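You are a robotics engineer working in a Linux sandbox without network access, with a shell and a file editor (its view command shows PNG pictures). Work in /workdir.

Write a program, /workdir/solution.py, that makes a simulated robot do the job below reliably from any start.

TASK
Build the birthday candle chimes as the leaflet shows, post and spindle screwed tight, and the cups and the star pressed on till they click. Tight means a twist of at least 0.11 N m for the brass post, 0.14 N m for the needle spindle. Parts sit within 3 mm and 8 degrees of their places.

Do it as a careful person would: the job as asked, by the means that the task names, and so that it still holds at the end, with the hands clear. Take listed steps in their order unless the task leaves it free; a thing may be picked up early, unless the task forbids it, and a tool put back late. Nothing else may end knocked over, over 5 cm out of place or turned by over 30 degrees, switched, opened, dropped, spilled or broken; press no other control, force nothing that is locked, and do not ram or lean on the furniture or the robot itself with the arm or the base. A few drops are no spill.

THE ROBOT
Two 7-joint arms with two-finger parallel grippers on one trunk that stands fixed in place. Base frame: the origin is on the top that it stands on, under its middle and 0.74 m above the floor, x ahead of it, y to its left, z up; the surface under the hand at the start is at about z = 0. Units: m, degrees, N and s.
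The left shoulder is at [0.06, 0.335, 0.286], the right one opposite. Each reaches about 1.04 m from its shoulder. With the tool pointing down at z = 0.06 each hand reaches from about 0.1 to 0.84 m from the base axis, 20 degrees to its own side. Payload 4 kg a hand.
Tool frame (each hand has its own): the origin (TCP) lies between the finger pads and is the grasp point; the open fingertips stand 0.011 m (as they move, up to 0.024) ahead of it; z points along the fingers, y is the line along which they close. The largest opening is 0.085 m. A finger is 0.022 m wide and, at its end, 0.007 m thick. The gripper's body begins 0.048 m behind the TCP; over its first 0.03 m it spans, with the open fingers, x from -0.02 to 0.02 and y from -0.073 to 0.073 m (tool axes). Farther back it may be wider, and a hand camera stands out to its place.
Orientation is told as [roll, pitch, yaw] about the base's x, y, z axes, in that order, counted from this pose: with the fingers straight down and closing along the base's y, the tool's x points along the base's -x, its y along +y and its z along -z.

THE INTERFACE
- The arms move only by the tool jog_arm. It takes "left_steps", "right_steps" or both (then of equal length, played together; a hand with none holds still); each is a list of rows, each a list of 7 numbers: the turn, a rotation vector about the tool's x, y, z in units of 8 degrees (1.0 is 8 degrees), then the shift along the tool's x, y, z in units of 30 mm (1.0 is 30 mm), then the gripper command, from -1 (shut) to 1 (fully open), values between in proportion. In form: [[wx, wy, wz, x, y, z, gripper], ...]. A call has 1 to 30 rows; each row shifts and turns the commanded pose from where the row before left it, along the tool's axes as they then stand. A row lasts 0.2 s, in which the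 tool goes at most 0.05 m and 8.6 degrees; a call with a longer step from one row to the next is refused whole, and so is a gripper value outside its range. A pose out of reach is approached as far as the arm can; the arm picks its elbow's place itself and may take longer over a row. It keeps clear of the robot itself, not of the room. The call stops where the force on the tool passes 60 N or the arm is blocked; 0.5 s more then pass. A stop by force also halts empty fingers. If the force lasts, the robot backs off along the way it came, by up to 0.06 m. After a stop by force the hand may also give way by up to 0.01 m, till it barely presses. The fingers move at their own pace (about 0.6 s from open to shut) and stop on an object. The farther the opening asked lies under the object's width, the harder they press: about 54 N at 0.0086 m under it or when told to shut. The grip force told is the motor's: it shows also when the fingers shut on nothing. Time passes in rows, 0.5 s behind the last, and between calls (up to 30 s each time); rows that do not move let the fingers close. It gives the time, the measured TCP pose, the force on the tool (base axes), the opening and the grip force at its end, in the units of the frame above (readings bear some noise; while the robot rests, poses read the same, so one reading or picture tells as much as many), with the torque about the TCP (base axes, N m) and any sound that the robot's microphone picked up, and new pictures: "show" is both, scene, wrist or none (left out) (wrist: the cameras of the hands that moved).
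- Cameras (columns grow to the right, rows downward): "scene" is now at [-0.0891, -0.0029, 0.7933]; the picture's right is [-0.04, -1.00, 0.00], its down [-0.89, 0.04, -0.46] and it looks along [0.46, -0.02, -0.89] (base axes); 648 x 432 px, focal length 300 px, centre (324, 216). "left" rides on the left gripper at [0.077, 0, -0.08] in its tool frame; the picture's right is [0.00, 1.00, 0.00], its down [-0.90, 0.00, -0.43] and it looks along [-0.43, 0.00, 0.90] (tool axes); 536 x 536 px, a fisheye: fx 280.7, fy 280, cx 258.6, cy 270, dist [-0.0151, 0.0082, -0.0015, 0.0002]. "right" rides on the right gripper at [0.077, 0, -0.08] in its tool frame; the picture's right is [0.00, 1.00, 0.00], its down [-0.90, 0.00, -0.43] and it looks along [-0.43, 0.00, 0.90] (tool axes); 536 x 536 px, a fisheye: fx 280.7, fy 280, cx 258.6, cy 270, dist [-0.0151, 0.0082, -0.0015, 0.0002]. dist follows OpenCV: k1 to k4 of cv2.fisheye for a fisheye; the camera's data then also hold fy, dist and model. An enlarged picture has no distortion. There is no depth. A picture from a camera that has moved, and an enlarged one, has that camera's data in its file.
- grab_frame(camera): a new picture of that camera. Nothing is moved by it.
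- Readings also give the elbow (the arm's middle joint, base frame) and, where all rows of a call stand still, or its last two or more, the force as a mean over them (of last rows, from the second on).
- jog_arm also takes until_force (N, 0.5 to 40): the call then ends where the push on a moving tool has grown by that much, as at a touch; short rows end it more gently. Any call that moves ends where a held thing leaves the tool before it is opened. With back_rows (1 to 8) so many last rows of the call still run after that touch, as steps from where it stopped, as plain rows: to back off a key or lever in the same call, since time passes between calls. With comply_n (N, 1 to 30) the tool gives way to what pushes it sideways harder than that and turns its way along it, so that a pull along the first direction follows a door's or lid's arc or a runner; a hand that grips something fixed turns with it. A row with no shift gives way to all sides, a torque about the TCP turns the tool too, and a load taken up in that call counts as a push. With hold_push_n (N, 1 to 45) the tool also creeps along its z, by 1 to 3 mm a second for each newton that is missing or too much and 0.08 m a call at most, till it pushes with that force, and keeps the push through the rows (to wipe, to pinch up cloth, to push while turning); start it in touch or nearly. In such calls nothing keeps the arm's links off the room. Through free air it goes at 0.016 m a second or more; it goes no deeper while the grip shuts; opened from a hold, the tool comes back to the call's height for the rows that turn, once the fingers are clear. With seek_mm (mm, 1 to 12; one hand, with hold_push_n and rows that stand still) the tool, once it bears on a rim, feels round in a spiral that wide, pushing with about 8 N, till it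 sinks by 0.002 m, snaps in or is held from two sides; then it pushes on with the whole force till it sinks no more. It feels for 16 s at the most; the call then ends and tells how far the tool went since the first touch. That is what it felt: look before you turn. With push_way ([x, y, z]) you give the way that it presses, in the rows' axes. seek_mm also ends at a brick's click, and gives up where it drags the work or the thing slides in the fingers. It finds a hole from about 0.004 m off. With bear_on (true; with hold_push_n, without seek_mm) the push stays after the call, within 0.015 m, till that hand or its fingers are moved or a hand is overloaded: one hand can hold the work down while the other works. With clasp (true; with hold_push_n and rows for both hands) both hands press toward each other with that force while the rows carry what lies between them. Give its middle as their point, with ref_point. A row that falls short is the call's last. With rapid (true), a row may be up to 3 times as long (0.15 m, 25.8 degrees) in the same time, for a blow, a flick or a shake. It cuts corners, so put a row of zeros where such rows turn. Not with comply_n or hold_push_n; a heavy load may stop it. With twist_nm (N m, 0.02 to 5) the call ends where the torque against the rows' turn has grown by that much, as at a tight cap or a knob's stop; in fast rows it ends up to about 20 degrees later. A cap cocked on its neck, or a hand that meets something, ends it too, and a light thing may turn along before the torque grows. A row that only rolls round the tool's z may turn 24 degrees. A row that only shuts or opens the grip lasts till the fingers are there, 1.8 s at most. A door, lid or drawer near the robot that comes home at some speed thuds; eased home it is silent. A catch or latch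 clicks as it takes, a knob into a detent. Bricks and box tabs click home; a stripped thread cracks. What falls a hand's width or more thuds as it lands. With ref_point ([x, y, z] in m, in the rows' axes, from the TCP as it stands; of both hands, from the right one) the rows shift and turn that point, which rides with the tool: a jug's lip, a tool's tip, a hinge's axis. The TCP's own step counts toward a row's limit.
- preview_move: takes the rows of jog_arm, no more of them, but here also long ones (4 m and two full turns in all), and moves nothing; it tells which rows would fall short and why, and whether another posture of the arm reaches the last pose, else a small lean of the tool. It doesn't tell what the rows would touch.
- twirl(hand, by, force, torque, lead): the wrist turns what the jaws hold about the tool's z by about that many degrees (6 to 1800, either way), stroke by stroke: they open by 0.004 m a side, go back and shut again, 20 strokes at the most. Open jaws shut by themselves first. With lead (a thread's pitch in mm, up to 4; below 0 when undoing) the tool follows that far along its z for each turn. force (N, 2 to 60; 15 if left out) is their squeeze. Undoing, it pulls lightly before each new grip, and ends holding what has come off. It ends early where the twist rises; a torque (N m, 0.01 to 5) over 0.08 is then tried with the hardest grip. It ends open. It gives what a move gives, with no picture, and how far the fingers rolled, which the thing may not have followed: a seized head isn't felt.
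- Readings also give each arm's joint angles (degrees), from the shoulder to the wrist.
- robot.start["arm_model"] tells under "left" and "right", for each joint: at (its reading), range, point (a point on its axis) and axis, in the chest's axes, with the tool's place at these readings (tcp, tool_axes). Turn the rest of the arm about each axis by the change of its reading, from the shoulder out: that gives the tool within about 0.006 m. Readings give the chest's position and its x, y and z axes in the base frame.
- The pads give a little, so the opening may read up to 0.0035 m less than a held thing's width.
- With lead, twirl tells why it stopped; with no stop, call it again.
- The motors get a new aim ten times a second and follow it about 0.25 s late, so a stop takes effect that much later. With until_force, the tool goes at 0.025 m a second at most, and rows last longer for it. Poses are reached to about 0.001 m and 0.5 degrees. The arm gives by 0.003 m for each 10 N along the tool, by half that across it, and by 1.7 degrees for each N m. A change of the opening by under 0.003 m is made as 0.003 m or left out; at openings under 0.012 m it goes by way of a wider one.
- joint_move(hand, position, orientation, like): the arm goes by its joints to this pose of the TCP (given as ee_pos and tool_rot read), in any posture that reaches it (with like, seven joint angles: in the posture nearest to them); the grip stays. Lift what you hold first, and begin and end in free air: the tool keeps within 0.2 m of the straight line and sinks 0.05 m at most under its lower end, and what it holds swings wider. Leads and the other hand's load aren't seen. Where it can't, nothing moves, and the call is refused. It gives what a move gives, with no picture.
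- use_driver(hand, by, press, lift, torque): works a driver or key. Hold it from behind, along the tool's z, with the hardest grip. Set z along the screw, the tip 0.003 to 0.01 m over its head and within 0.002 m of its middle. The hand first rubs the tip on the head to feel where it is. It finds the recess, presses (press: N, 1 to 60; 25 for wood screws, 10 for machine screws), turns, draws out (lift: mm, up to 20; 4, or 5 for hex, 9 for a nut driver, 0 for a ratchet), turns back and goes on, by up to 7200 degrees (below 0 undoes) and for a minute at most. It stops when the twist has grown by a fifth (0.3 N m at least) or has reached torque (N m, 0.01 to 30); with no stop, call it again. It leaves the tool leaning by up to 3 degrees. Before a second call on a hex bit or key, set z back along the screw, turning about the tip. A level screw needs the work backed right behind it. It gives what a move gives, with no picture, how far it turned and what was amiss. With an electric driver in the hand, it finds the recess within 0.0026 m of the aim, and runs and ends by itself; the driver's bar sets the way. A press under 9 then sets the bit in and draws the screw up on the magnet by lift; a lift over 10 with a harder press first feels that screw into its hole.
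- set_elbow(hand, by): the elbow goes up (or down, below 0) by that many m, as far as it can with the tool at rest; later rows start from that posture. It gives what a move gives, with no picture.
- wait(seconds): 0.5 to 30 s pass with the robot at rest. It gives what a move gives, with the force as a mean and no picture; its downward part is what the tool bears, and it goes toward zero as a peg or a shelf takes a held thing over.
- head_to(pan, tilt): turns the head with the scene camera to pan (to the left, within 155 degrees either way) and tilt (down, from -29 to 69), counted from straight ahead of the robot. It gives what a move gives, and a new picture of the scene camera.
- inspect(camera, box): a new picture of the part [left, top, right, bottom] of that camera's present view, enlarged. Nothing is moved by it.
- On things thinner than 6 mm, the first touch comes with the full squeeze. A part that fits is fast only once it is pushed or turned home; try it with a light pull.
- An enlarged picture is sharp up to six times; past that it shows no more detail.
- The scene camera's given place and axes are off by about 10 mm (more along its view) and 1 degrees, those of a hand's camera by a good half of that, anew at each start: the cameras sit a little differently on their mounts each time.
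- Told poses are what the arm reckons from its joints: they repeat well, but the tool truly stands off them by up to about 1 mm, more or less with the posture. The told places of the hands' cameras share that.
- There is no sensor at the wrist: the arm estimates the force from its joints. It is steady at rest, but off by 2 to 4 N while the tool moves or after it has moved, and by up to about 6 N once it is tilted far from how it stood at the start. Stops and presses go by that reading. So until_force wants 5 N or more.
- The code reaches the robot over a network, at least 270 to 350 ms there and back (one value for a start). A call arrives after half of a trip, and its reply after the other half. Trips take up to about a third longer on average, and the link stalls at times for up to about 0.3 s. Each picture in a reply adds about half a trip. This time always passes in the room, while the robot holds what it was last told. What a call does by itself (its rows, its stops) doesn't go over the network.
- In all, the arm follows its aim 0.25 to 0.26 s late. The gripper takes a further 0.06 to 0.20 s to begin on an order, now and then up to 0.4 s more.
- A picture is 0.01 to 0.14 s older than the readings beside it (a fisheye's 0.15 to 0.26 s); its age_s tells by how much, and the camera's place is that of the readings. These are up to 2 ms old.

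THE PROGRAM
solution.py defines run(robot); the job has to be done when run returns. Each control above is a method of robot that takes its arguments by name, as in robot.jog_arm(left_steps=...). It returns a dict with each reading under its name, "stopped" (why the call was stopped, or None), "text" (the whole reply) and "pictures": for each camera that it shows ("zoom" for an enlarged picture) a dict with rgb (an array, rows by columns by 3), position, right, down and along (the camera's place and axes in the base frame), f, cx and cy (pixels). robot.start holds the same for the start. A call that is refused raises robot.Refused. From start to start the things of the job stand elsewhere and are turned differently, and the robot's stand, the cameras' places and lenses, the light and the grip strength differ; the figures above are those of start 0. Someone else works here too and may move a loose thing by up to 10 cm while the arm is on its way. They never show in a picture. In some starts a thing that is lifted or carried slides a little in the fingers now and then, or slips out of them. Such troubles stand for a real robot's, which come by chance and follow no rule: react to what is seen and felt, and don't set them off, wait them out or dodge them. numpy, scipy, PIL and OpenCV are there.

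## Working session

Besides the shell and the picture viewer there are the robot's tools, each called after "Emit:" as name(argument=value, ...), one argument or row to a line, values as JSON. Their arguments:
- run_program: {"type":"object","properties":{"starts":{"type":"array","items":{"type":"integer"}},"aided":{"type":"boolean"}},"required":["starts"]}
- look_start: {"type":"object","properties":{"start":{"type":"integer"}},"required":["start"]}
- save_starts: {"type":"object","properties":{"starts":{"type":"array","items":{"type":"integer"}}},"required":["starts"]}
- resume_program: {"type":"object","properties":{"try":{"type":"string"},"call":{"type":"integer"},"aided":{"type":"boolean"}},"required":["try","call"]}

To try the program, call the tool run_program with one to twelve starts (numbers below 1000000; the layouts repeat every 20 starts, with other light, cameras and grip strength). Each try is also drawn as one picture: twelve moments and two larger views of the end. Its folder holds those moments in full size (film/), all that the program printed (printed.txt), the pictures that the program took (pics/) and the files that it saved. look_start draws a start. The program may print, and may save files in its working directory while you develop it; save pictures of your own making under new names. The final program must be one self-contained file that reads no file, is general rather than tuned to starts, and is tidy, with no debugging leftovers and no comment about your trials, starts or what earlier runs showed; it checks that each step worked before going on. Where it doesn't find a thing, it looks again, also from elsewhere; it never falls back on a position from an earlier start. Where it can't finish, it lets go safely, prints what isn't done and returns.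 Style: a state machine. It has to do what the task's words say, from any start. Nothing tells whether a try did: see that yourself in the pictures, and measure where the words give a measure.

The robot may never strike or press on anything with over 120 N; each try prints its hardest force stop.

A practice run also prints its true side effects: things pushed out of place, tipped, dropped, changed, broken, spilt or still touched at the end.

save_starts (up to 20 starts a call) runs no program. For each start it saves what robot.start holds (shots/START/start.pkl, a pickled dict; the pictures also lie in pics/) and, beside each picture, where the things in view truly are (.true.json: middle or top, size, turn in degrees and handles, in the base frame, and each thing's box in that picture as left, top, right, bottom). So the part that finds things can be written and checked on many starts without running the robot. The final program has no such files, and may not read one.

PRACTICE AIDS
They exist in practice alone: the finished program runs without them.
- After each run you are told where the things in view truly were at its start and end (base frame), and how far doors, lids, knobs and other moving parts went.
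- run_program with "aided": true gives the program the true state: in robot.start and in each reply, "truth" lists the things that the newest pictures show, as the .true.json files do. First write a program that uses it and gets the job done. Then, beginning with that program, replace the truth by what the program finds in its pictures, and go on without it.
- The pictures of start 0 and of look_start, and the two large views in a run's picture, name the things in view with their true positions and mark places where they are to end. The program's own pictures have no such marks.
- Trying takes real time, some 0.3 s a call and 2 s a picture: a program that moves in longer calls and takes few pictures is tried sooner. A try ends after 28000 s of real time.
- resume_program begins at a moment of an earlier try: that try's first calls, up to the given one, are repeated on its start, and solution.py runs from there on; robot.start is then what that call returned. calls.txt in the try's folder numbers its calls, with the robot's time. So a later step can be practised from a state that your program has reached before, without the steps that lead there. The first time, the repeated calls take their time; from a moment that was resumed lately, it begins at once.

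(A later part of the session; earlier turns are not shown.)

```bash
cd /workdir; cat dev/src/f_search.py dev/src/g_hand.py
```

```text
def tints_of(rgb):
    """For each of the parts' colours, how well each pixel has it, from 0 to 1."""
    red, green, blue = np.log(cv2.GaussianBlur(rgb, (0, 0), 0.8).astype(np.float32) + 2).transpose(2, 0, 1)
    green, blue, lit = green - red, blue - green, red > 3
    yellow = green - blue / 2.2
    wood = np.median(yellow[lit & (blue < -0.4)]) if (lit & (blue < -0.4)).any() else 0
    margins = [(yellow - wood - 0.08) / 0.08, np.minimum(-0.66 - green, green - blue + 0.1) / 0.12,
               np.minimum(-0.72 - green, blue - green) / 0.12, np.minimum((blue + 0.45) / 0.3, (0.08 - blue) / 0.1),
               (blue - 0.02) / 0.08]
    return np.clip(0.5 + np.array(margins), 0, 1) * lit


def edge_maps(view):
    """For each of eight directions, how clear an edge lies at or beside each pixel, from 0 to 1."""
    maps = []
    for nx, ny in ring(1, np.arange(8) * 22.5).astype(np.float32):
        strength = edge_strength(view.gradient(1.0), nx, ny)
        step = np.array([round(ny), round(nx)])
        crest = (strength >= np.roll(strength, step, (0, 1))) & (strength >= np.roll(strength, -step, (0, 1)))
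        clear = crest * strength ** 2 / (strength ** 2 + 1)
        maps.append(np.maximum(cv2.dilate(clear, np.ones((3, 3))), 0.5 * cv2.dilate(clear, np.ones((5, 5)))))
    return np.array(maps)


def resting(kind, turn, level):
    """The pose of a part so turned, with its middle over the origin and its lowest point at the level."""
    middle = turn @ kind.shape.middle
    return frame([-middle[0], -middle[1], level - (kind.shape.points @ turn[2]).min()], turn)


@functools.cache
def template(shape, way):
    """Sixty of the edge points that are seen from afar along this way, and their directions."""
    way = unit(np.array(way))
    points, ways = shape.edges(shape.middle + 0.35 * way, shape.radius / 20)
    length = np.cumsum(norm(np.cross(ways, way), axis=1))
    chosen = np.searchsorted(length, (np.arange(60) + 0.5) / 60 * length[-1])
    return points[chosen], ways[chosen]


def match(kind, pose, view, maps, tile):
    """Slides a resting part over a straight-down view's edge maps. Yields the scores and poses at the peaks."""
    margin = (maps.shape[1] - view.size[1]) // 2
    windows = np.lib.stride_tricks.sliding_window_view(maps, (tile, tile), (1, 2))
    height = np.median(apply(pose, kind.shape.points)[:, 2])

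    def placed(pixel):
        return frame(view.on_level(np.array([pixel]), height)[0] * [1, 1, 0]) @ pose

    for corner in itertools.product(*(range(0, size, tile) for size in view.size)):
        centred = placed(np.add(corner, tile // 2))
        way = unit((view.eye - apply(centred, kind.shape.middle)) @ pose[:3, :3])
        points, ways = template(kind.shape, tuple(np.round(7 * way)))
        pixels, ahead = view.project(apply(centred, [points, points + MM * ways]))
        directions = np.round(heading((ahead - pixels).T) / 22.5 + 4).astype(int) % 8
        columns, rows = np.clip(pixels + 0.5 + margin - tile // 2, 0, np.array(windows.shape[2:0:-1]) - 1).astype(int).T
        scores = windows[directions, rows, columns].sum(0, dtype=np.uint16)
        least = 0.35 * 255 * len(points)
        if scores.max() > least:
            peaks = (scores > least) & (scores == cv2.dilate(scores, np.ones((9, 9))))
            for row, column in np.argwhere(peaks):
                yield scores[row, column] / 255 / len(points), placed(np.add(corner, (column, row)))


class Sight:
    """The pictures taken from one place, of the table about a spot."""

    def __init__(self, views, spot, span):
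        self.views = views
        self.overhead = functools.cache(lambda pixel: from_above(views, spot[:2] - span, spot[:2] + span, pixel))
        self.edges = functools.cache(lambda pixel: edge_maps(self.overhead(pixel)))
        self.tints = functools.cache(lambda pixel: tints_of(self.overhead(pixel).rgb))

    def cards(self, pixel):
        """The outlines, in pixels, of the leaflets that stand behind the work."""
        view = self.overhead(pixel)
        white = np.uint8(self.tints(pixel)[WHITE] > 0.95)
        white[max(0, int(view.project([0.42, 0, 0])[1])):] = 0
        for step, size in (cv2.MORPH_CLOSE, 0.006), (cv2.MORPH_OPEN, 0.018):
            white = cv2.morphologyEx(white, step, np.ones([int(size / pixel) | 1] * 2))
        outlines = cv2.findContours(white, cv2.RETR_EXTERNAL, cv2.CHAIN_APPROX_SIMPLE)[0]
        return [cv2.convexHull(outline)[:, 0] for outline in outlines if cv2.contourArea(outline) * pixel ** 2 > 0.001]

    def card_points(self):
        """Points on the leaflets, which lean back from their lower edges."""
        feet = [self.overhead(0.00125).on_level(outline, 0) for outline in self.cards(0.00125)]
        feet = np.vstack([np.zeros((0, 3)), *(along_lines(foot, np.roll(foot, 1, 0), 0.015)[0] for foot in feet)])
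        return (feet + np.arange(0, 0.26, 0.015)[:, None, None] * [0.6, 0, 1]).reshape(-1, 3)

    def candidates(self, kind, rests, known):
        """Scores and rough poses of what looks like the kind and is none of the known things."""
        pixel = 0.00125 if kind.shape.radius < 0.06 else 0.0025
        view = self.overhead(pixel)
        tint = cv2.dilate(self.tints(pixel)[list(kind.tints)].max(0), np.ones((5, 5)))
        taken = np.zeros(tint.shape, np.uint8)
        cv2.fillPoly(taken, self.cards(pixel), 1)
        for thing in known:
            points = thing.points
            points = points[view.frames(points) & (points[:, 2] > (0.024 if thing.kind in SLABS else -1))]
            taken[tuple(view.project(points).round().astype(int).T[::-1])] = 1
        taken = cv2.dilate(taken, np.ones((5, 5)))
        maps = np.pad(np.uint8(self.edges(pixel) * (55 + 200 * tint) * (1 - 0.8 * taken)), ((0, 0), (150, 150), (150, 150)))
        for rest in rests:
            period = 360 if any(rest) else kind.period
            sway = kind.shape.radius * (1 if kind.period else np.sin(np.radians(rest[1])))
            for yaw in np.linspace(0, period, int(np.radians(period) * sway / (3.5 * pixel)) + 1, endpoint=False):
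                pose = resting(kind, rot("xyz", [*rest, yaw]), 0.006)
                heights = apply(pose, kind.shape.points)[:, 2]
                tile = int(np.clip(1.5 * (view.eye[2] - heights.mean()) / heights.std(), 20, 112))
                yield from match(kind, pose, view, maps, tile)


def discover(kind, count, rests, sights, known):
    """Up to so many things of the kind in the sights, apart from the known ones, each with its views."""
    rough = [(score, pose, sight) for sight in sights for score, pose in sight.candidates(kind, rests, known)]
    rough.sort(key=lambda candidate: -candidate[0])
    spots, fits = [], []
    for score, pose, sight in rough:
        if score < 0.6 * rough[0][0]:
            break
        marks = apply(pose, [kind.shape.middle, kind.shape.middle + 0.02 * Z])
        tried = next((spot for spot in spots if norm(spot[0][1][0] - marks[0]) < 0.02), [])
        if not tried and len(spots) < count + 3:
            spots.append(tried)
        elif len(tried) in (0, 3) or any(s is sight and norm(marks - m, axis=1).max() < 0.007 for s, m in tried):
            continue
        tried.append((sight, marks))
        views = [view for view in sight.views if view.frames(marks).any()] or sight.views
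        found = fit(kind.shape, pose, known_to([5, 5, 10], [12, 12, 8], lever=marks[0] - pose[:3, 3]), views)
        fits.append((score + found.score, Thing(kind, found.pose), views))
    things = []
    for score, thing, views in sorted(fits, key=lambda found: -found[0]):
        if score > 1.1 and all(norm(thing.middle[:2] - other.middle[:2]) > 0.02 for other, _ in things):
            things.append((thing, views))
    return things[:count]


def nearest_rest(kind, pose):
    """The pose tipped about the part's middle into the nearest way in which it can lie flat."""
    spins = rot("z", np.arange(0, 360, kind.period or 2)[:, None])
    ups = (rot("xy", kind.rests)[:, 2] @ spins).reshape(-1, 3) @ pose[:3, :3].T
    middle = frame(kind.shape.middle)
    return tipped(pose @ middle, ups[ups[:, 2].argmax()], Z) @ inv(middle)


def grounded(kind, pose, eye, level):
    """The pose moved along the line of sight till the part touches the level, and the lever to where it does."""
    for _ in range(3):
        points = apply(pose, kind.shape.points)
        heights = points[:, 2] - level(points)
        lever = points[heights.argmin()] - pose[:3, 3]
        way = apply(pose, kind.shape.middle) - eye
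        pose = frame(-way / way[2] * heights.min()) @ pose
    return pose, lever


def locate(kind, guess, views, others):
    """Fits a loose part. One picture tells its distance badly, so the ways in which it may rest are tried."""
    def refined(start, level, shift, turn):
        pose, lever = grounded(kind, start, views[-1].eye, level)
        return fit(kind.shape, pose, known_to(shift, turn, lever=lever), views, others, 2 * MM)

    top = functools.partial(ground, others)
    free = fit(kind.shape, guess, known_to([4, 4, 6], 8, lever=guess[:3, :3] @ kind.shape.middle), views, others)
    sunk = grounded(kind, free.pose, views[-1].eye, top)[0][2, 3] > free.pose[2, 3] + 3 * MM
    options = [(0, refined(free.pose, top, [2, 2, 0.5], 3)), (-0.3 if sunk else -0.16, free)]
    flat = nearest_rest(kind, free.pose)
    if apart(flat, free.pose)[1] < 35:
        options.append((0.06, refined(flat, top, [2, 2, 0.1], [0.3, 0.3, 4])))
        if kind.holder and angle(flat[:3, 2], Z) < 1:
            options.append((0.1, refined(flat, lambda _: kind.holder * MM, [2, 2, 0.1], [0.5, 0.5, 4])))
    return max(options, key=lambda option: option[0] + option[1].score)[1]


def holders(kind, parts, sights, others):
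    """The board under the bracket or the rack under the candles, which lie one way round or the other."""
    if kind is BRACKET and parts:
        holder, spot, way = BOARD, parts[0].pose[:3, 3], parts[0].pose[:3, 0]
    elif kind is CANDLE and len(parts) > 1:
        a, b = max(itertools.combinations([part.middle for part in parts], 2), key=lambda pair: norm(pair[0] - pair[1]))
        holder, spot, way = RACK, (a + b) / 2, b - a
    else:
        return []
    views = [view for sight in sights for view in sight.views]
    guesses = [frame(spot * [1, 1, 0], rot("z", heading(way) + turn)) for turn in (0, 180)]
    prior = known_to([4, 4, 0.1], [0.05, 0.05, 2])
    fits = [fit(holder.shape, guess, prior, views, others, 8 * MM) for guess in guesses]
    return [Thing(holder, max(fits, key=lambda found: found.score).pose)]


# The hands

ROOM = 9  # how many mm wider than a part the fingers open
NEAR = 35  # how many mm short of a part the hand stops for a last look
LIFT = 0.03  # how far a part is lifted straight up before it is carried


class Trouble(Exception):
    """Something did not go as planned."""


class Cramped(Trouble):
    """An arm has no room to go on."""


def fingertip(opening):
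    """How many mm the fingertips stand ahead of the TCP."""
    return np.interp(opening, [21, 38, 60, 85], [23.5, 22.7, 19.1, 10.9])


class Hand:
    """Boxes in the tool's frame that hold the hand between two openings, its load and all that is behind them.

    A box is given by its least and greatest x, its least and greatest y to either side, and its front.
    """

    def __init__(self, closed, opened, load=None):
        inner, outer, tip = closed / 2, opened / 2, fingertip(closed)
        boxes = [(-11, 11, inner, outer + 7.5, tip), (-7.5, 7.5, inner, outer + 14, tip - 6.5),
                 (-14, 14, inner, outer + 32, tip - 38), (-22, 22, -77, 77, -46),
                 (-58, 102, -20, 20, -78), (-42, 42, -42, 42, -95), (-47, 82, -52, 52, -126)]
        self.boxes = np.array(boxes, np.float32) * MM
        if load is not None:
            (left, _, _), (right, side, front) = load.min(0), np.maximum(load, load * [1, -1, 1]).max(0)
            self.boxes = np.vstack([self.boxes, np.float32([left, right, -side, side, front])])
        self.corners = np.array([(x, side * y, box[4]) for box in self.boxes
                                 for x in box[:2] for y in box[2:4] for side in (1, -1)])

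    def corners_at(self, tools):
        return self.corners @ np.swapaxes(tools[..., :3, :3], -1, -2) + tools[..., None, :3, 3]

    def gaps(self, tools, points):
        """For each pose of the tool, how far the nearest of the points lies outside the boxes."""
        gaps, points = [], np.float32(points.T)
        for some in np.array_split(np.float32(tools), len(tools) // 20 + 1):
            x, y, z = np.moveaxis(np.swapaxes(some[:, :3, :3], 1, 2) @ (points - some[:, :3, 3:]), 1, 0)
            y = np.abs(y)
            outside = (functools.reduce(np.maximum, (x0 - x, x - x1, y0 - y, y - y1, z - front))
                       for x0, x1, y0, y1, front in self.boxes)
            gaps.append(np.maximum(functools.reduce(np.minimum, outside), -0.41 - z).min(1, initial=1))
        return np.concatenate(gaps)

    def way_up(self, tool, obstacles):
        """The pose, or one behind it, from which the hand rises best clear of things, and the gap that it keeps."""
        backs = np.array([tool @ at(0, 0, -distance) for distance in range(0, 101 if tool[2, 2] > -0.998 else 1, 20)])
        columns = np.array([[raised(pose, height) for height in np.arange(0, 0.2, 0.02)] for pose in backs])
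        gaps = self.gaps(columns.reshape(-1, 4, 4), obstacles).reshape(len(backs), -1)
        gaps = np.minimum(gaps.min(1), np.minimum.accumulate(gaps[:, 0] - min(gaps[0, 0] - 0.008, 0)))
        best = np.minimum(gaps, 0.008).argmax()
        return backs[best], gaps[best]

    def hides(self, points, eye):
        hidden = np.zeros(len(points), bool)
        for (x0, x1, y0, y1, front), side in itertools.product(self.boxes[:4], (1, -1)):
            near, far, _ = through_box(points, eye, np.array([x0 - MM, side * (y0 - MM / 2), -0.08]),
                                       np.array([x1 + MM, side * (y1 + MM), front + MM]))
            hidden |= far > near
        return hidden


def crowding(margin):
    """No cost from a margin of 1 upward, and an endless one where there is no margin."""
    return np.where(margin > 0, 2 * (1 - np.minimum(margin, 1)) ** 2, np.inf)


def lean_and_yaw(tool):
    lean = swing(-Z, tool[:3, 2])
    return lean, heading(Rotation.from_rotvec(-lean).apply(-tool[:3, 0]))


def stepped(start, end, shift, turn):
    """Poses on the straight way to the end, at most so many mm and degrees apart."""
    twist, (far, round_) = between(start, end), apart(start, end)
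    count = max(1, math.ceil(far / shift), math.ceil(round_ / turn))
    return [nudge(start, twist * k / count) for k in range(1, count + 1)]


class Arm:
    UPPER, FORE, HAND = 0.421, 0.3145, 0.3095
    CRUISE = 0.125  # the least height of the hand and its load on their way
    AHEAD = 0.58  # how far ahead they swing at most, unless they start or end farther

    def __init__(self, robot, side):
        self.robot, self.side, self.sign = robot, side, 1 if side == "left" else -1
        self.shoulder = np.array([0.06, 0.335 * self.sign, 0.286])
        self.home = frame([0.24, 0.71 * self.sign, 0.36]) @ turned("z", 180) @ DOWN
        self.opening, self.load, self.held = 85, None, None
        self.snapped = self.cramped = self.calibrated = False
        self.note(robot.start)
        self.lens = robot.start["pictures"][side]
        axes = Rotation.from_matrix(np.transpose([self.lens[axis] for axis in ("right", "down", "along")]))
        self.camera = inv(self.pose) @ frame(self.lens["position"], axes.as_matrix())

    def note(self, reply):
        """Takes in a reply's readings."""
        def reading(name):
            return np.array(reply[f"{self.side}_{name}"], float)

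        self.pose = frame(reading("ee_pos"), rot("xyz", reading("tool_rot"))) @ DOWN
        self.width, self.squeeze = reading("width") / MM, reading("finger_force")
        self.force, self.torque = reading("contact_force"), reading("ft_torque")
        self.swivel, self.roll = self.sign * reading("joint angles")[[2, 6]]
        self.snapped |= bool(re.search(r"heard:.*(snap|click)", reply.get("text", "")))
        if self.load:
            self.load.pose = self.pose @ self.held
            if self.squeeze < 4 or self.width < self.opening + 0.5:
                lost, self.load = self.load, None
                raise Trouble(f"the {lost.kind.name} has left the fingers")

    def close_on(self, grip):
        self.open_to(grip.width - grip.squeeze)
        if self.squeeze < 5 or abs(self.width - grip.width) > 3:
            raise Trouble(f"the fingers closed to {self.width:.0f} mm instead of {grip.width:.0f} mm")

    def take(self, part, grasp):
        """Counts the part as held. Closing has centred it between the fingers."""
        self.load, self.held = part, inv(grasp)
        self.held[[0, 2], 3] += (inv(self.pose) @ part.pose @ grasp)[[0, 2], 3]

    @property
    def hand(self):
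        return Hand(self.width, self.width, apply(self.held, self.load.kind.shape.points) if self.load else None)

    # Moving

    def row(self, turn=(0, 0, 0), shift=(0, 0, 0), opening=None):
        grip = (self.opening if opening is None else opening) / 42.5 - 1
        return [float(value) for value in (*np.divide(turn, 8), *np.divide(shift, 30), grip)]

    def rows(self, path, shift, turn):
        poses = [self.pose]
        for end in path:
            poses += stepped(poses[-1], end, shift, turn)
        twists = (between(HERE, inv(a) @ b) for a, b in zip(poses, poses[1:]))
        return [self.row(np.degrees(twist[3:]), twist[:3] / MM) for twist in twists]

    def jog(self, rows, **options):
        """Plays the rows. Tells why they were stopped, if they were."""
        for first in range(0, len(rows), 30):
            reply = self.robot.jog_arm(**{f"{self.side}_steps": rows[first:first + 30]}, **options)
            self.note(reply)
            if "out of reach" in reply["text"] or "leant on" in reply["text"]:
                self.cramped = True
                raise Cramped(f"the {self.side} arm has no room to go on")
            if reply["stopped"]:
                return reply["stopped"]
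        return None

    def move(self, *path, pace=46):
        stopped = self.jog(self.rows(path, pace, 8.3))
        if not stopped and max(apart(self.pose, path[-1])) > 3:
            stopped = self.jog(self.rows(path[-1:], pace, 8.3))
        if stopped or max(apart(self.pose, path[-1])) > 5:
            raise Trouble(f"the {self.side} hand did not get there: {stopped or 'it fell short'}")

    def settle(self, goal):
        """Goes to a goal close by, and once more if it misses by much."""
        self.move(goal, pace=8)
        if norm(between(self.pose, goal)[:2]) > 0.35 * MM:
            self.move(goal)

    def feel(self, *path, pace=1.5, force=6):
        """Goes along the path till the tool touches something. Tells whether it did."""
        return bool(self.jog(self.rows(path, pace, 2), until_force=force))

    def rolls(self, degrees):
        count = math.ceil(abs(degrees) / 23.9)
        return [self.row(turn=(0, 0, degrees / count)) for _ in range(count)]

    def lift(self, height):
        self.jog(self.rows([raised(self.pose, height)], 8, 8))

    def wheel_about(self, axis, degrees):
        """Turns the tool clockwise about an upright axis through the point, from wherever it stands."""
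        self.jog(self.rows([frame(axis) @ turned("z", -degrees) @ frame(-axis) @ self.pose], 30, 8))

    def push(self, force, **options):
        """Presses straight down."""
        self.jog([self.row()] * 5, hold_push_n=force, push_way=(-self.pose[2, :3]).tolist(), **options)

    def ease(self, force):
        """Rises till the tool presses down with little more than that force."""
        for _ in range(3):
            if self.force[2] > force + 5:
                self.lift(0.25 * MM * (self.force[2] - force))

    def open_to(self, opening):
        if opening != self.opening:
            self.opening = min(opening, 85)
            self.jog([self.row()])

    def let_go(self, opening):
        self.load = None
        self.open_to(opening)

    def back_off(self):
        self.move(self.pose @ at(0, 0, -NEAR), pace=12)

    def twist_about(self, axis):
        """The torque on the resting tool about an upright axis through the point."""
        return (self.torque + np.cross(self.pose[:3, 3] - axis, self.force))[2]

    # Finding the way

    def wrist(self, tools):
        return tools[..., :3, 3] - self.HAND * tools[..., :3, 2] - self.shoulder

    def ahead(self, tools):
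        """How far ahead of the robot the hand or the wrist stands at each pose of the tool."""
        wrist = self.wrist(tools) + self.shoulder
        return np.maximum(self.hand.corners_at(tools)[..., 0].max(-1), wrist[..., 0] + 0.05)

    def wrist_angles(self, tools):
        """How far the wrist is bent and rolled when the elbow is up."""
        wrist = self.wrist(tools)
        reach, way = norm(wrist, axis=-1, keepdims=True), unit(wrist)
        along = (self.UPPER ** 2 - self.FORE ** 2 + reach ** 2) / (2 * reach)
        forearm = wrist - along * way - unit(Z - way * way[..., 2:]) * np.sqrt(np.maximum(self.UPPER ** 2 - along ** 2, 0))
        hinge = np.cross(tools[..., :3, 2], forearm)
        return angle(forearm, tools[..., :3, 2]), heading([(hinge * tools[..., :3, k]).sum(-1) for k in (1, 0)])

    def strain(self, tools):
        """How awkward each pose of the tool is for the arm; endless where it is out of reach."""
        wrist, (bend, roll) = self.wrist(tools), self.wrist_angles(tools)
        reach, out = norm(wrist, axis=-1), wrist[..., 0] + 1j * self.sign * wrist[..., 1]
        to_other_shoulder = abs(out * np.clip((-0.67j / out).real, 0, 1) + 0.67j)
        margins = [(reach - 0.25) / 0.06, (0.73 - reach) / 0.07, (112 - bend) / 25, bend / 30, (165 - abs(roll)) / 45,
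                   (abs(out) - 0.04) / 0.12, (out.real + np.maximum(out.imag - 0.1, 0)) / 0.15,
                   (to_other_shoulder - 0.11) / 0.09]
        return crowding(np.array(margins)).sum(0)

    def effort(self, tools):
        """The strain of working at each pose, which includes coming down to it."""
        above = tools.copy()
        above[..., 2, 3] = np.maximum(tools[..., 2, 3] + 0.06, 0.17)
        return (self.strain(tools) + self.strain(above)) / 2

    def arc(self, start, end, turn, via_upright):
        """Poses at cruising height or over it that carry the wrist round the shoulder, while the tool turns so far."""
        (lean, yaw), (last_lean, _) = lean_and_yaw(start), lean_and_yaw(end)
        first, last = (complex(*self.wrist(pose)[:2]) for pose in (start, end))
        poses = []
        for share in np.linspace(0, 1, 11):
            weights = np.clip(np.array([1 - share, share]) * (1 + via_upright) - via_upright, 0, 1)
            leaning = Rotation.from_rotvec(weights @ [lean, last_lean]).as_matrix()
            pose = frame(turn=leaning @ rot("z", yaw + share * turn)) @ DOWN
            wrist = first * (last / first) ** share
            pose[:3, 3] = self.shoulder + [wrist.real, wrist.imag, 0] + self.HAND * pose[:3, 2]
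            pose[2, 3] = start[2, 3] + share * (end[2, 3] - start[2, 3])
            poses.append(pose)
        poses = np.array(poses)
        ahead = self.ahead(poses)
        poses[:, 0, 3] -= (ahead - max(self.AHEAD, ahead[0], ahead[-1])).clip(0)
        poses[:, 2, 3] += (self.CRUISE - self.hand.corners_at(poses)[..., 2].min(-1)).clip(0)
        return poses

    def best_arc(self, start, end):
        """The arc that strains the arm least and keeps the wrist's roll in range."""
        def cost(option):
            poses, turn, via_upright = option
            rolls = np.unwrap(self.wrist_angles(np.concatenate([[self.pose], poses, [end]]))[1], period=360)
            beyond = np.abs(self.roll + rolls - rolls[0]).max() - 150
            return np.minimum(self.strain(poses), 6).mean() + max(beyond, 0) / 15 + abs(turn) / 900 + 0.5 * via_upright

        least = wrap(lean_and_yaw(end)[1] - lean_and_yaw(start)[1])
        ways = itertools.product((least, least + 360, least - 360), (False, True))
        return min(((self.arc(start, end, *way), *way) for way in ways), key=cost)[0]

    def ways(self, goal, obstacles):
        """Poses that lead up, over the things and down to the goal: first at one height, then as low as they can."""
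        hand, tall = self.hand, obstacles[obstacles[:, 2] > 0.09]
        start, end = (hand.way_up(pose, obstacles)[0] for pose in (self.pose, goal))
        low = self.best_arc(start, end)
        for stretch in (low[k:k + 2] for k in range(len(low) - 1)):
            for height in np.arange(0.1, 0.44, 0.02):
                stretch[:, 2, 3] = np.maximum(stretch[:, 2, 3], height)
                if hand.gaps(np.array([stretch[0], *stepped(*stretch, 25, 12)]), tall).min() > 0.015:
                    break
        level = [raised(pose, max(0, low[1:-1, 2, 3].max() - pose[2, 3])) for pose in low]
        for arc in level, low:
            path = [self.pose]
            for pose in start, *arc, end, goal:
                if max(apart(path[-1], pose)) > 12 or pose is goal:
                    path.append(pose)
            yield path[1:]

    def attempt(self, *path, pace=30):
        """Goes along the path as far as the arm has room. Tells whether that was all the way."""
        with contextlib.suppress(Cramped):
            return not self.jog(self.rows(path, pace, 8.3))
        return False

    def rise(self, height, obstacles):
        """Goes up clear of things. Where the arm has no room for that, it edges toward the middle of its reach."""
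        for _ in range(5):
            clear = self.hand.way_up(self.pose, obstacles)[0]
            if self.attempt(clear, raised(clear, max(0, height - clear[2, 3]))):
                return
            aside = frame(0.04 * unit((0.42 * X - self.wrist(self.pose)) * [1, 1, 0])) @ self.pose
            if self.hand.gaps(aside[None], obstacles)[0] < 3 * MM or not self.attempt(aside):
                return

    def unwind(self, goal, obstacles):
        """Brings the arm back into its elbow-up posture, high above the table and toward the goal."""
        self.rise(0.4, obstacles)
        if self.pose[2, 3] < 0.3:
            raise Trouble(f"the {self.side} hand cannot rise")
        way = float(np.clip(heading(self.wrist(goal)), -50, 50))
        place = [*(self.shoulder[:2] + ring(0.42, way)[0]).tolist(), 0.4]
        self.note(self.robot.joint_move(hand=self.side, position=place, orientation=[0, 0, wrap(180 + way)],
                                        like=[-self.sign * way, 15, 0, 75, 0, 90, 0]))
        self.cramped = False

    def route(self, goal, obstacles):
        """The way to the goal, if the arm can go it."""
        if self.cramped or abs(self.swivel) > 55 and not self.load:
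            self.unwind(goal, obstacles)
        for path in self.ways(goal, obstacles):
            with contextlib.suppress(self.robot.Refused):
                preview = self.robot.preview_move(**{f"{self.side}_steps": self.rows(path, 1000, 90)})
                if "every row is in reach" in preview["text"]:
                    return path
        return None

    def travel(self, goals, obstacles):
        """Goes to the first of the goals that it can reach, and tells which that is."""
        for _ in range(2):
            for number, goal in enumerate(goals):
                path = self.route(goal, obstacles)
                if path:
                    self.move(*path)
                    return number
            self.cramped = True
        raise Trouble(f"the {self.side} arm finds no way there")

    # Looking

    def vantage(self, spot, distance, slant, yaw, lean=0):
        """The tool's pose from which the camera sees the spot so far off and so many degrees toward the fingers."""
        seen = self.camera[:3, 3] + distance * rot("y", -slant) @ Z
        return frame(spot) @ turned("yz", [-lean, yaw]) @ DOWN @ frame(-seen)

    def look(self, spot, span):
        """An enlarged picture of what lies about the spot."""
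        local = apply(inv(self.pose @ self.camera), spot)
        rays = (local[:2] + ring(span / 2 * math.sqrt(2), [45, 135, 225, 315])) / max(local[2], 0.02)
        pixels = unit(rays) * np.arctan(norm(rays, axis=1, keepdims=True)) * self.lens["f"] + (self.lens["cx"], self.lens["cy"])
        size = min(self.lens["rgb"].shape[:2])
        half = int(np.clip(np.abs(pixels - pixels.mean(0)).mean(), size / 12, size / 2))
        column, row = np.clip(pixels.mean(0), half, size - half).astype(int).tolist()
        reply = self.robot.inspect(camera=self.side, box=[column - half, row - half, column + half, row + half])
        picture = reply["pictures"]["zoom"]
        return View(picture["rgb"], self.pose @ self.camera, picture["f"], (picture["cx"] - 0.5, picture["cy"] - 0.5),
                    [(Hand(self.width, self.width), self.pose)])
```

```bash
cd /workdir; cat dev/src/h_plan.py
```

```text
# Planning grasps

Plan = namedtuple("Plan", "cost arm grip grasp place")
Plan.__doc__ = """How to pick a part up: the tool's pose in the part's frame, and at the seat if it can go there."""
TURNS = np.arange(0, 360, 15)
SLANTS = -60, -52, -45, -30, -15, 0, 15, 30, 45, 52, 60, 68, 75, 90


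def grasp(grip, turn, slant, across, depth):
    """The tool's pose in a part's frame.

    The tool is turned about the part's axis and slanted from it. The middle of the gripped
    stretch lies so many mm across the pads and so deep between them.
    """
    return (at(0, 0, (grip.low + grip.high) / 2) @ turned("yz", [slant, turn]) @ DOWN
            @ at(-across, 0, depth - fingertip(grip.width)))


def from_the_top(grip, turn):
    return grasp(grip, turn, 0, 0, (grip.high - grip.low) / 2)


@functools.cache
def grasps(kind, slants):
    """The tool's poses in the part's frame by turn and style, and what each costs for being a poor hold."""
    grip, points = kind.grip, kind.shape.points
    stretch = np.linspace(grip.low, grip.high, 20)[:, None] * MM * Z
    styles, costs = [], []
    for slant, across, depth in itertools.product(slants, (0, -4, 4, -7, 7, -9, 9), (-1, 0.5, 2, 3, 4.5, 6, 8, 12)):
        style = grasp(grip, 0, slant, across, depth)
        x, _, z = apply(inv(style), stretch).T / MM
        inset = np.minimum(11 - np.abs(x), fingertip(grip.width) - z)
        covered = np.clip(inset / 4, 0, 1).mean() * max(1, (grip.high - grip.low) / 16)
        if covered > 0.3:
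            styles.append(style)
            costs.append(2 * max(0, 1 - covered) + (across / 12) ** 2 + 0.3 * (slant < 0))
    tools = np.array([turned("z", turn) for turn in TURNS])[:, None] @ styles
    hand, gaps = Hand(grip.width + 6, grip.width + ROOM), np.full(tools.shape[:2], -1.0)
    for row, turn in enumerate(TURNS):
        if turn in grip.turns:
            own = apply(turned("z", -turn), points)
            own[np.abs(own[:, 1]) < (grip.width / 2 + 0.3) * MM, 1] = 0
            gaps[row] = hand.gaps(np.array(styles), own) if kind.period or not row else gaps[0]
    return tools, costs + crowding((gaps - 0.3 * MM) / (2 * MM))


class Surroundings:
    """What the hand has to keep clear of."""

    def __init__(self, things, cards):
        self.things = things
        points = np.vstack([np.zeros((0, 3)), *(thing.points for thing in things)])
        self.sides = np.array([points[:, 1].min(initial=0) - 0.02, points[:, 1].max(initial=0) + 0.02])
        self.wall = cards[:, 0].min(initial=0.55) + 0.2
        self.points = np.vstack([points[points[:, 2] > 2 * MM], cards])
        self.coarse = self.points[np.unique(np.round(self.points / 0.008), axis=0, return_index=True)[1]]

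    def near(self, spot):
        """The points that a hand at the spot could meet: all close ones, and fewer of the tall far ones."""
        distances = norm(self.coarse - spot, axis=1)
        far = (distances > 0.05) & (distances < 0.45) & (self.coarse[:, 2] > max(0.026, spot[2] - 0.04))
        return np.vstack([self.points[norm(self.points - spot, axis=1) < 0.055], self.coarse[far]])

    def costs(self, arm, grip, tools, costs=0):
        """What it costs to have the hand on a part at each of the poses; endless where it cannot be.

        Nothing is known of the table beyond the kit's sides, so the hand keeps high there if it can.
        """
        hand, lean = Hand(grip.width, grip.width + ROOM), angle(tools[..., :3, 2], -Z)
        corners = hand.corners_at(tools)
        beyond = np.maximum(self.sides[0] - corners[..., 1], corners[..., 1] - self.sides[1]) * (corners[..., 2] < 0.14)
        costs = (costs + arm.effort(tools) + np.where(lean < 80, (lean / 50) ** 2, np.inf)
                 + crowding((self.wall - 0.06 - (arm.wrist(tools) + arm.shoulder)[..., 0]) / 0.08)
                 + (beyond.max(-1).clip(0) / 0.05) ** 2 + ((0.08 - corners[..., 0].min(-1)).clip(0) / 0.05) ** 2)
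        gaps = corners[..., 2].min(-1)
        hopeful = (gaps > 0) & np.isfinite(costs)
        if hopeful.any():
            spot = apply(tools[hopeful][costs[hopeful].argmin()], 0.015 * Z)
            heights = corners[hopeful][..., 2] - ground(self.things, corners[hopeful])
            gaps[hopeful] = np.minimum(heights.min(-1), hand.gaps(tools[hopeful], self.near(spot)))
        return costs + crowding(hopeful * (gaps - 0.7 * MM) / (3.5 * MM))

    def hemmed_in(self, grip, tool):
        """What it costs that there is little room to come down to the tool's pose, or to lift a part from it."""
        hand = Hand(grip.width, grip.width + ROOM)
        gap = min(hand.way_up(pose, self.coarse)[1] for pose in (tool @ at(0, 0, -NEAR), raised(tool, LIFT)))
        return np.clip((0.006 - gap) / 0.003, 0, 6)


def alike(tools, tool):
    """Which of the poses are turned nearly as the one."""
    return (tools[..., :3, :3] * tool[:3, :3]).sum((-1, -2)) > 1 + 2 * math.cos(math.radians(25))


def best_apart(costs, tools, count):
    """The indices of up to so many cheap poses, no two of them turned nearly alike."""
    costs = costs.copy()
    for _ in range(count):
        best = np.unravel_index(costs.argmin(), costs.shape)
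        if np.isfinite(costs[best]):
            yield best
            costs[alike(tools, tools[best])] = np.inf


def easiest(arm, tools, costs):
    """The few best of the tool's poses. Of two that cost the same, the one with less rolling comes first."""
    return [tools[best] for best in best_apart(costs + abs(arm.wrist_angles(tools)[1] - arm.roll) / 300, tools, 4)]


def spins(kind):
    """Which turns about its axis a part may have in its seat."""
    return TURNS % 90 == 0 if kind.period else TURNS >= 0


def levelled(part):
    """The part's pose. A turned part is taken to lie with its y axis level."""
    axis = part.pose[:3, 2]
    return part.pose if part.kind.period else frame(part.pose[:3, 3], rot("yz", [angle(axis, Z), heading(axis)]))


def plans(arm, part, seat, around):
    """Grasps that suit both where the part lies and its seat, and some that only serve to lay it elsewhere."""
    grip, (tools, costs) = part.kind.grip, grasps(part.kind, SLANTS)
    picks, places = levelled(part) @ tools, raised(seat.pose, seat.step.loose * MM) @ tools
    picking = around.costs(arm, grip, picks, costs)
    placing = around.costs(arm, grip, places, np.where(np.isfinite(picking.min(0)), 0, np.inf))
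    first, last = arm.wrist_angles(picks)[1], arm.wrist_angles(places)[1]
    both = picking[:, None] + placing + (abs(first - arm.roll)[:, None] + abs(last - first[:, None])) / 400
    turns = np.arange(len(TURNS))
    both[~spins(part.kind)[turns - turns[:, None]]] = np.inf
    for turn, style in best_apart(both.min(1), picks, 4):
        costs = both[turn, :, style]
        pick, place = picks[turn, style], places[costs.argmin(), style]
        cost = costs.min() + around.hemmed_in(grip, pick) + around.hemmed_in(grip, place)
        yield Plan(cost, arm, grip, inv(part.pose) @ pick, place)
    for best in best_apart(picking, picks, 3):
        yield Plan(picking[best] + around.hemmed_in(grip, picks[best]), arm, grip, inv(part.pose) @ picks[best], None)


def pinch(tip, points):
    """The width and the tool's pose for fingertips there, and how poor the hold is. None if the pads would not hold."""
    x, y, z = apply(inv(tip), points).T / MM
    met, near = (abs(x) < 8) & (z < -1.5), (abs(x) < 13) & (z < 1)
    if not met.any() or not 10 < np.ptp(y[near]) < min(np.ptp(y[met]) + 1, 70):
        return None
    low, high = y[met].min(), y[met].max()
    first, second = (np.c_[x, z][met & (abs(y - side) < 0.8)].mean(0) for side in (low, high))
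    skew = norm(first - second) / (high - low)
    tool = tip @ at(0, (low + high) / 2, -fingertip(high - low))
    poor = 1 + 4 * skew + ((first + second)[0] / 16) ** 2 + 3 * (np.ptp(y[near]) - (high - low))
    return (high - low, tool, poor) if skew < 0.25 else None


def pinches(arm, part, around):
    """Grasps wherever the pads meet a part from opposite sides. They serve to lay it elsewhere."""
    points, found = part.points, []
    for lean in 0, 25, -25, 40, -40:
        for turn in TURNS:
            foot = frame([*part.middle[:2], points[:, 2].min()]) @ turned("z", turn)
            if np.isinf(arm.effort(foot @ turned("y", lean) @ DOWN @ at(0, 0, -28))):
                continue
            for across, height in itertools.product(range(-36, 37, 4), (2.5, 5, 9, 14.5, 17)):
                hold = pinch(foot @ at(across, 0, height + abs(lean) / 6) @ turned("y", lean) @ DOWN, points)
                if hold:
                    grip, tool = Grip(0, 0, hold[0], 4), hold[1]
                    cost = around.costs(arm, grip, tool[None], hold[2] + (across / 25) ** 2 + height % 12 / 10)[0]
                    found.append(Plan(cost, arm, grip, inv(part.pose) @ tool, None))
        if any(plan.cost < 4 for plan in found):
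            break
    if found:
        for best, in best_apart(np.array([plan.cost for plan in found]), np.array([plan.grasp for plan in found]), 4):
            plan = found[best]
            yield plan._replace(cost=plan.cost + around.hemmed_in(plan.grip, part.pose @ plan.grasp))


def way_out(part, around):
    """The short level shift that takes a part best clear of its neighbours."""
    heights = part.points[:, 2]
    beside = around.points[(around.points[:, 2] > heights.min() + 3 * MM) & (around.points[:, 2] < heights.max())]

    def room(shift):
        return sum(norm((beside - part.middle - share * shift)[:, :2], axis=1).min(initial=0.05) for share in (0.3, 0.6, 1))

    return max(np.c_[ring(0.045, TURNS), 0 * TURNS], key=lambda shift: room(shift) - abs(part.middle + shift - 0.3)[0] / 10)


def touches(part):
    """Poses of the tool with the lowest edge of the shut fingertips just over the top of a part."""
    points = part.points
    top = points[(points[:, 2] - norm((part.middle - points)[:, :2], axis=1) / 2).argmax()]
    tools = np.array([turned("zyz", turns) @ DOWN for turns in itertools.product(TURNS[::6], (0, 20, 35, 50), TURNS)])
    for tool in tools:
        corners = Hand(0, 0).corners_at(tool)
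        tool[:3, 3] = top + 4 * MM * Z - corners[corners[:, 2] < corners[:, 2].min() + MM].mean(0)
    return tools


def retakes(arms, lying, seat, around):
    """For a part that lies in the open: an arm, a pose of its tool on the part that suits the seat, and the cost."""
    grip, (tools, costs) = lying.kind.grip, grasps(lying.kind, SLANTS)
    picks = levelled(lying) @ tools
    lowest = Hand(grip.width, grip.width + ROOM).corners_at(picks)[..., 2].min(-1)
    costs = costs + crowding((lowest - 0.7 * MM) / (3.5 * MM)) + (angle(picks[..., :3, 2], -Z) / 50) ** 2
    for arm in arms:
        placing = around.costs(arm, grip, seat.pose @ tools[spins(lying.kind)], np.where(costs.min(0) < 9, 0, np.inf))
        for best in best_apart(costs + placing.min(0), picks, 3):
            yield arm, picks[best], (costs + placing.min(0))[best]


def open_spots(radius, around):
    """Level spots among the kit with room for a part of that radius, and what each costs for being crowded."""
    spots = np.mgrid[0.18:0.46:0.03, around.sides[0] + 0.06:around.sides[1] - 0.06:0.03, :1].reshape(3, -1).T
    rims = ground(around.things, spots[:, None] + np.c_[ring(radius + 0.015, TURNS), 0 * TURNS])
    spots[:, 2] = rims[:, 0]
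    spots = spots[(np.ptp(rims, axis=1) == 0) & (spots[:, 2] < 0.02)]
    low, tall = (np.array([norm((around.coarse - spot)[around.coarse[:, 2] > spot[2] + height, :2], axis=1).min(initial=1)
                           for spot in spots]) for height in (0.002, 0.12))
    return spots, crowding((low - radius) / 0.04) + 2 * crowding(tall / 0.14)


def lay_downs(arm, arms, turn, seat, around):
    """Poses of the tool that put the held part, so turned, down where and so heading that it is easy to take up."""
    kind, hold = arm.load.kind, Grip(0, 0, arm.width, 0)
    spots, costs = open_spots(kind.shape.radius, around)
    places = np.array([frame(spot) for spot in spots]).reshape(-1, 1, 4, 4) @ [turned("z", yaw) for yaw in TURNS]
    tools = places @ resting(kind, turn, 0) @ inv(arm.held)
    lying = Thing(kind, resting(kind, nearest_rest(kind, frame(turn=turn))[:3, :3], 0))
    again = list(retakes(arms, lying, seat, around))
    rough = functools.reduce(np.minimum, (cost + other.effort(places @ pick) for other, pick, cost in again), 20)
    hopeful = np.argsort((rough + costs[:, None] + arm.effort(tools)).min(1))[:25]
    costs = [costs[k] + around.costs(arm, hold, raised(tools[k], 4 * MM))
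             + functools.reduce(np.minimum, (around.costs(other, kind.grip, places[k] @ raised(pick, 5 * MM), cost)
                                             for other, pick, cost in again), 20) for k in hopeful]
    return easiest(arm, tools[hopeful], np.array(costs)) if costs else []
```

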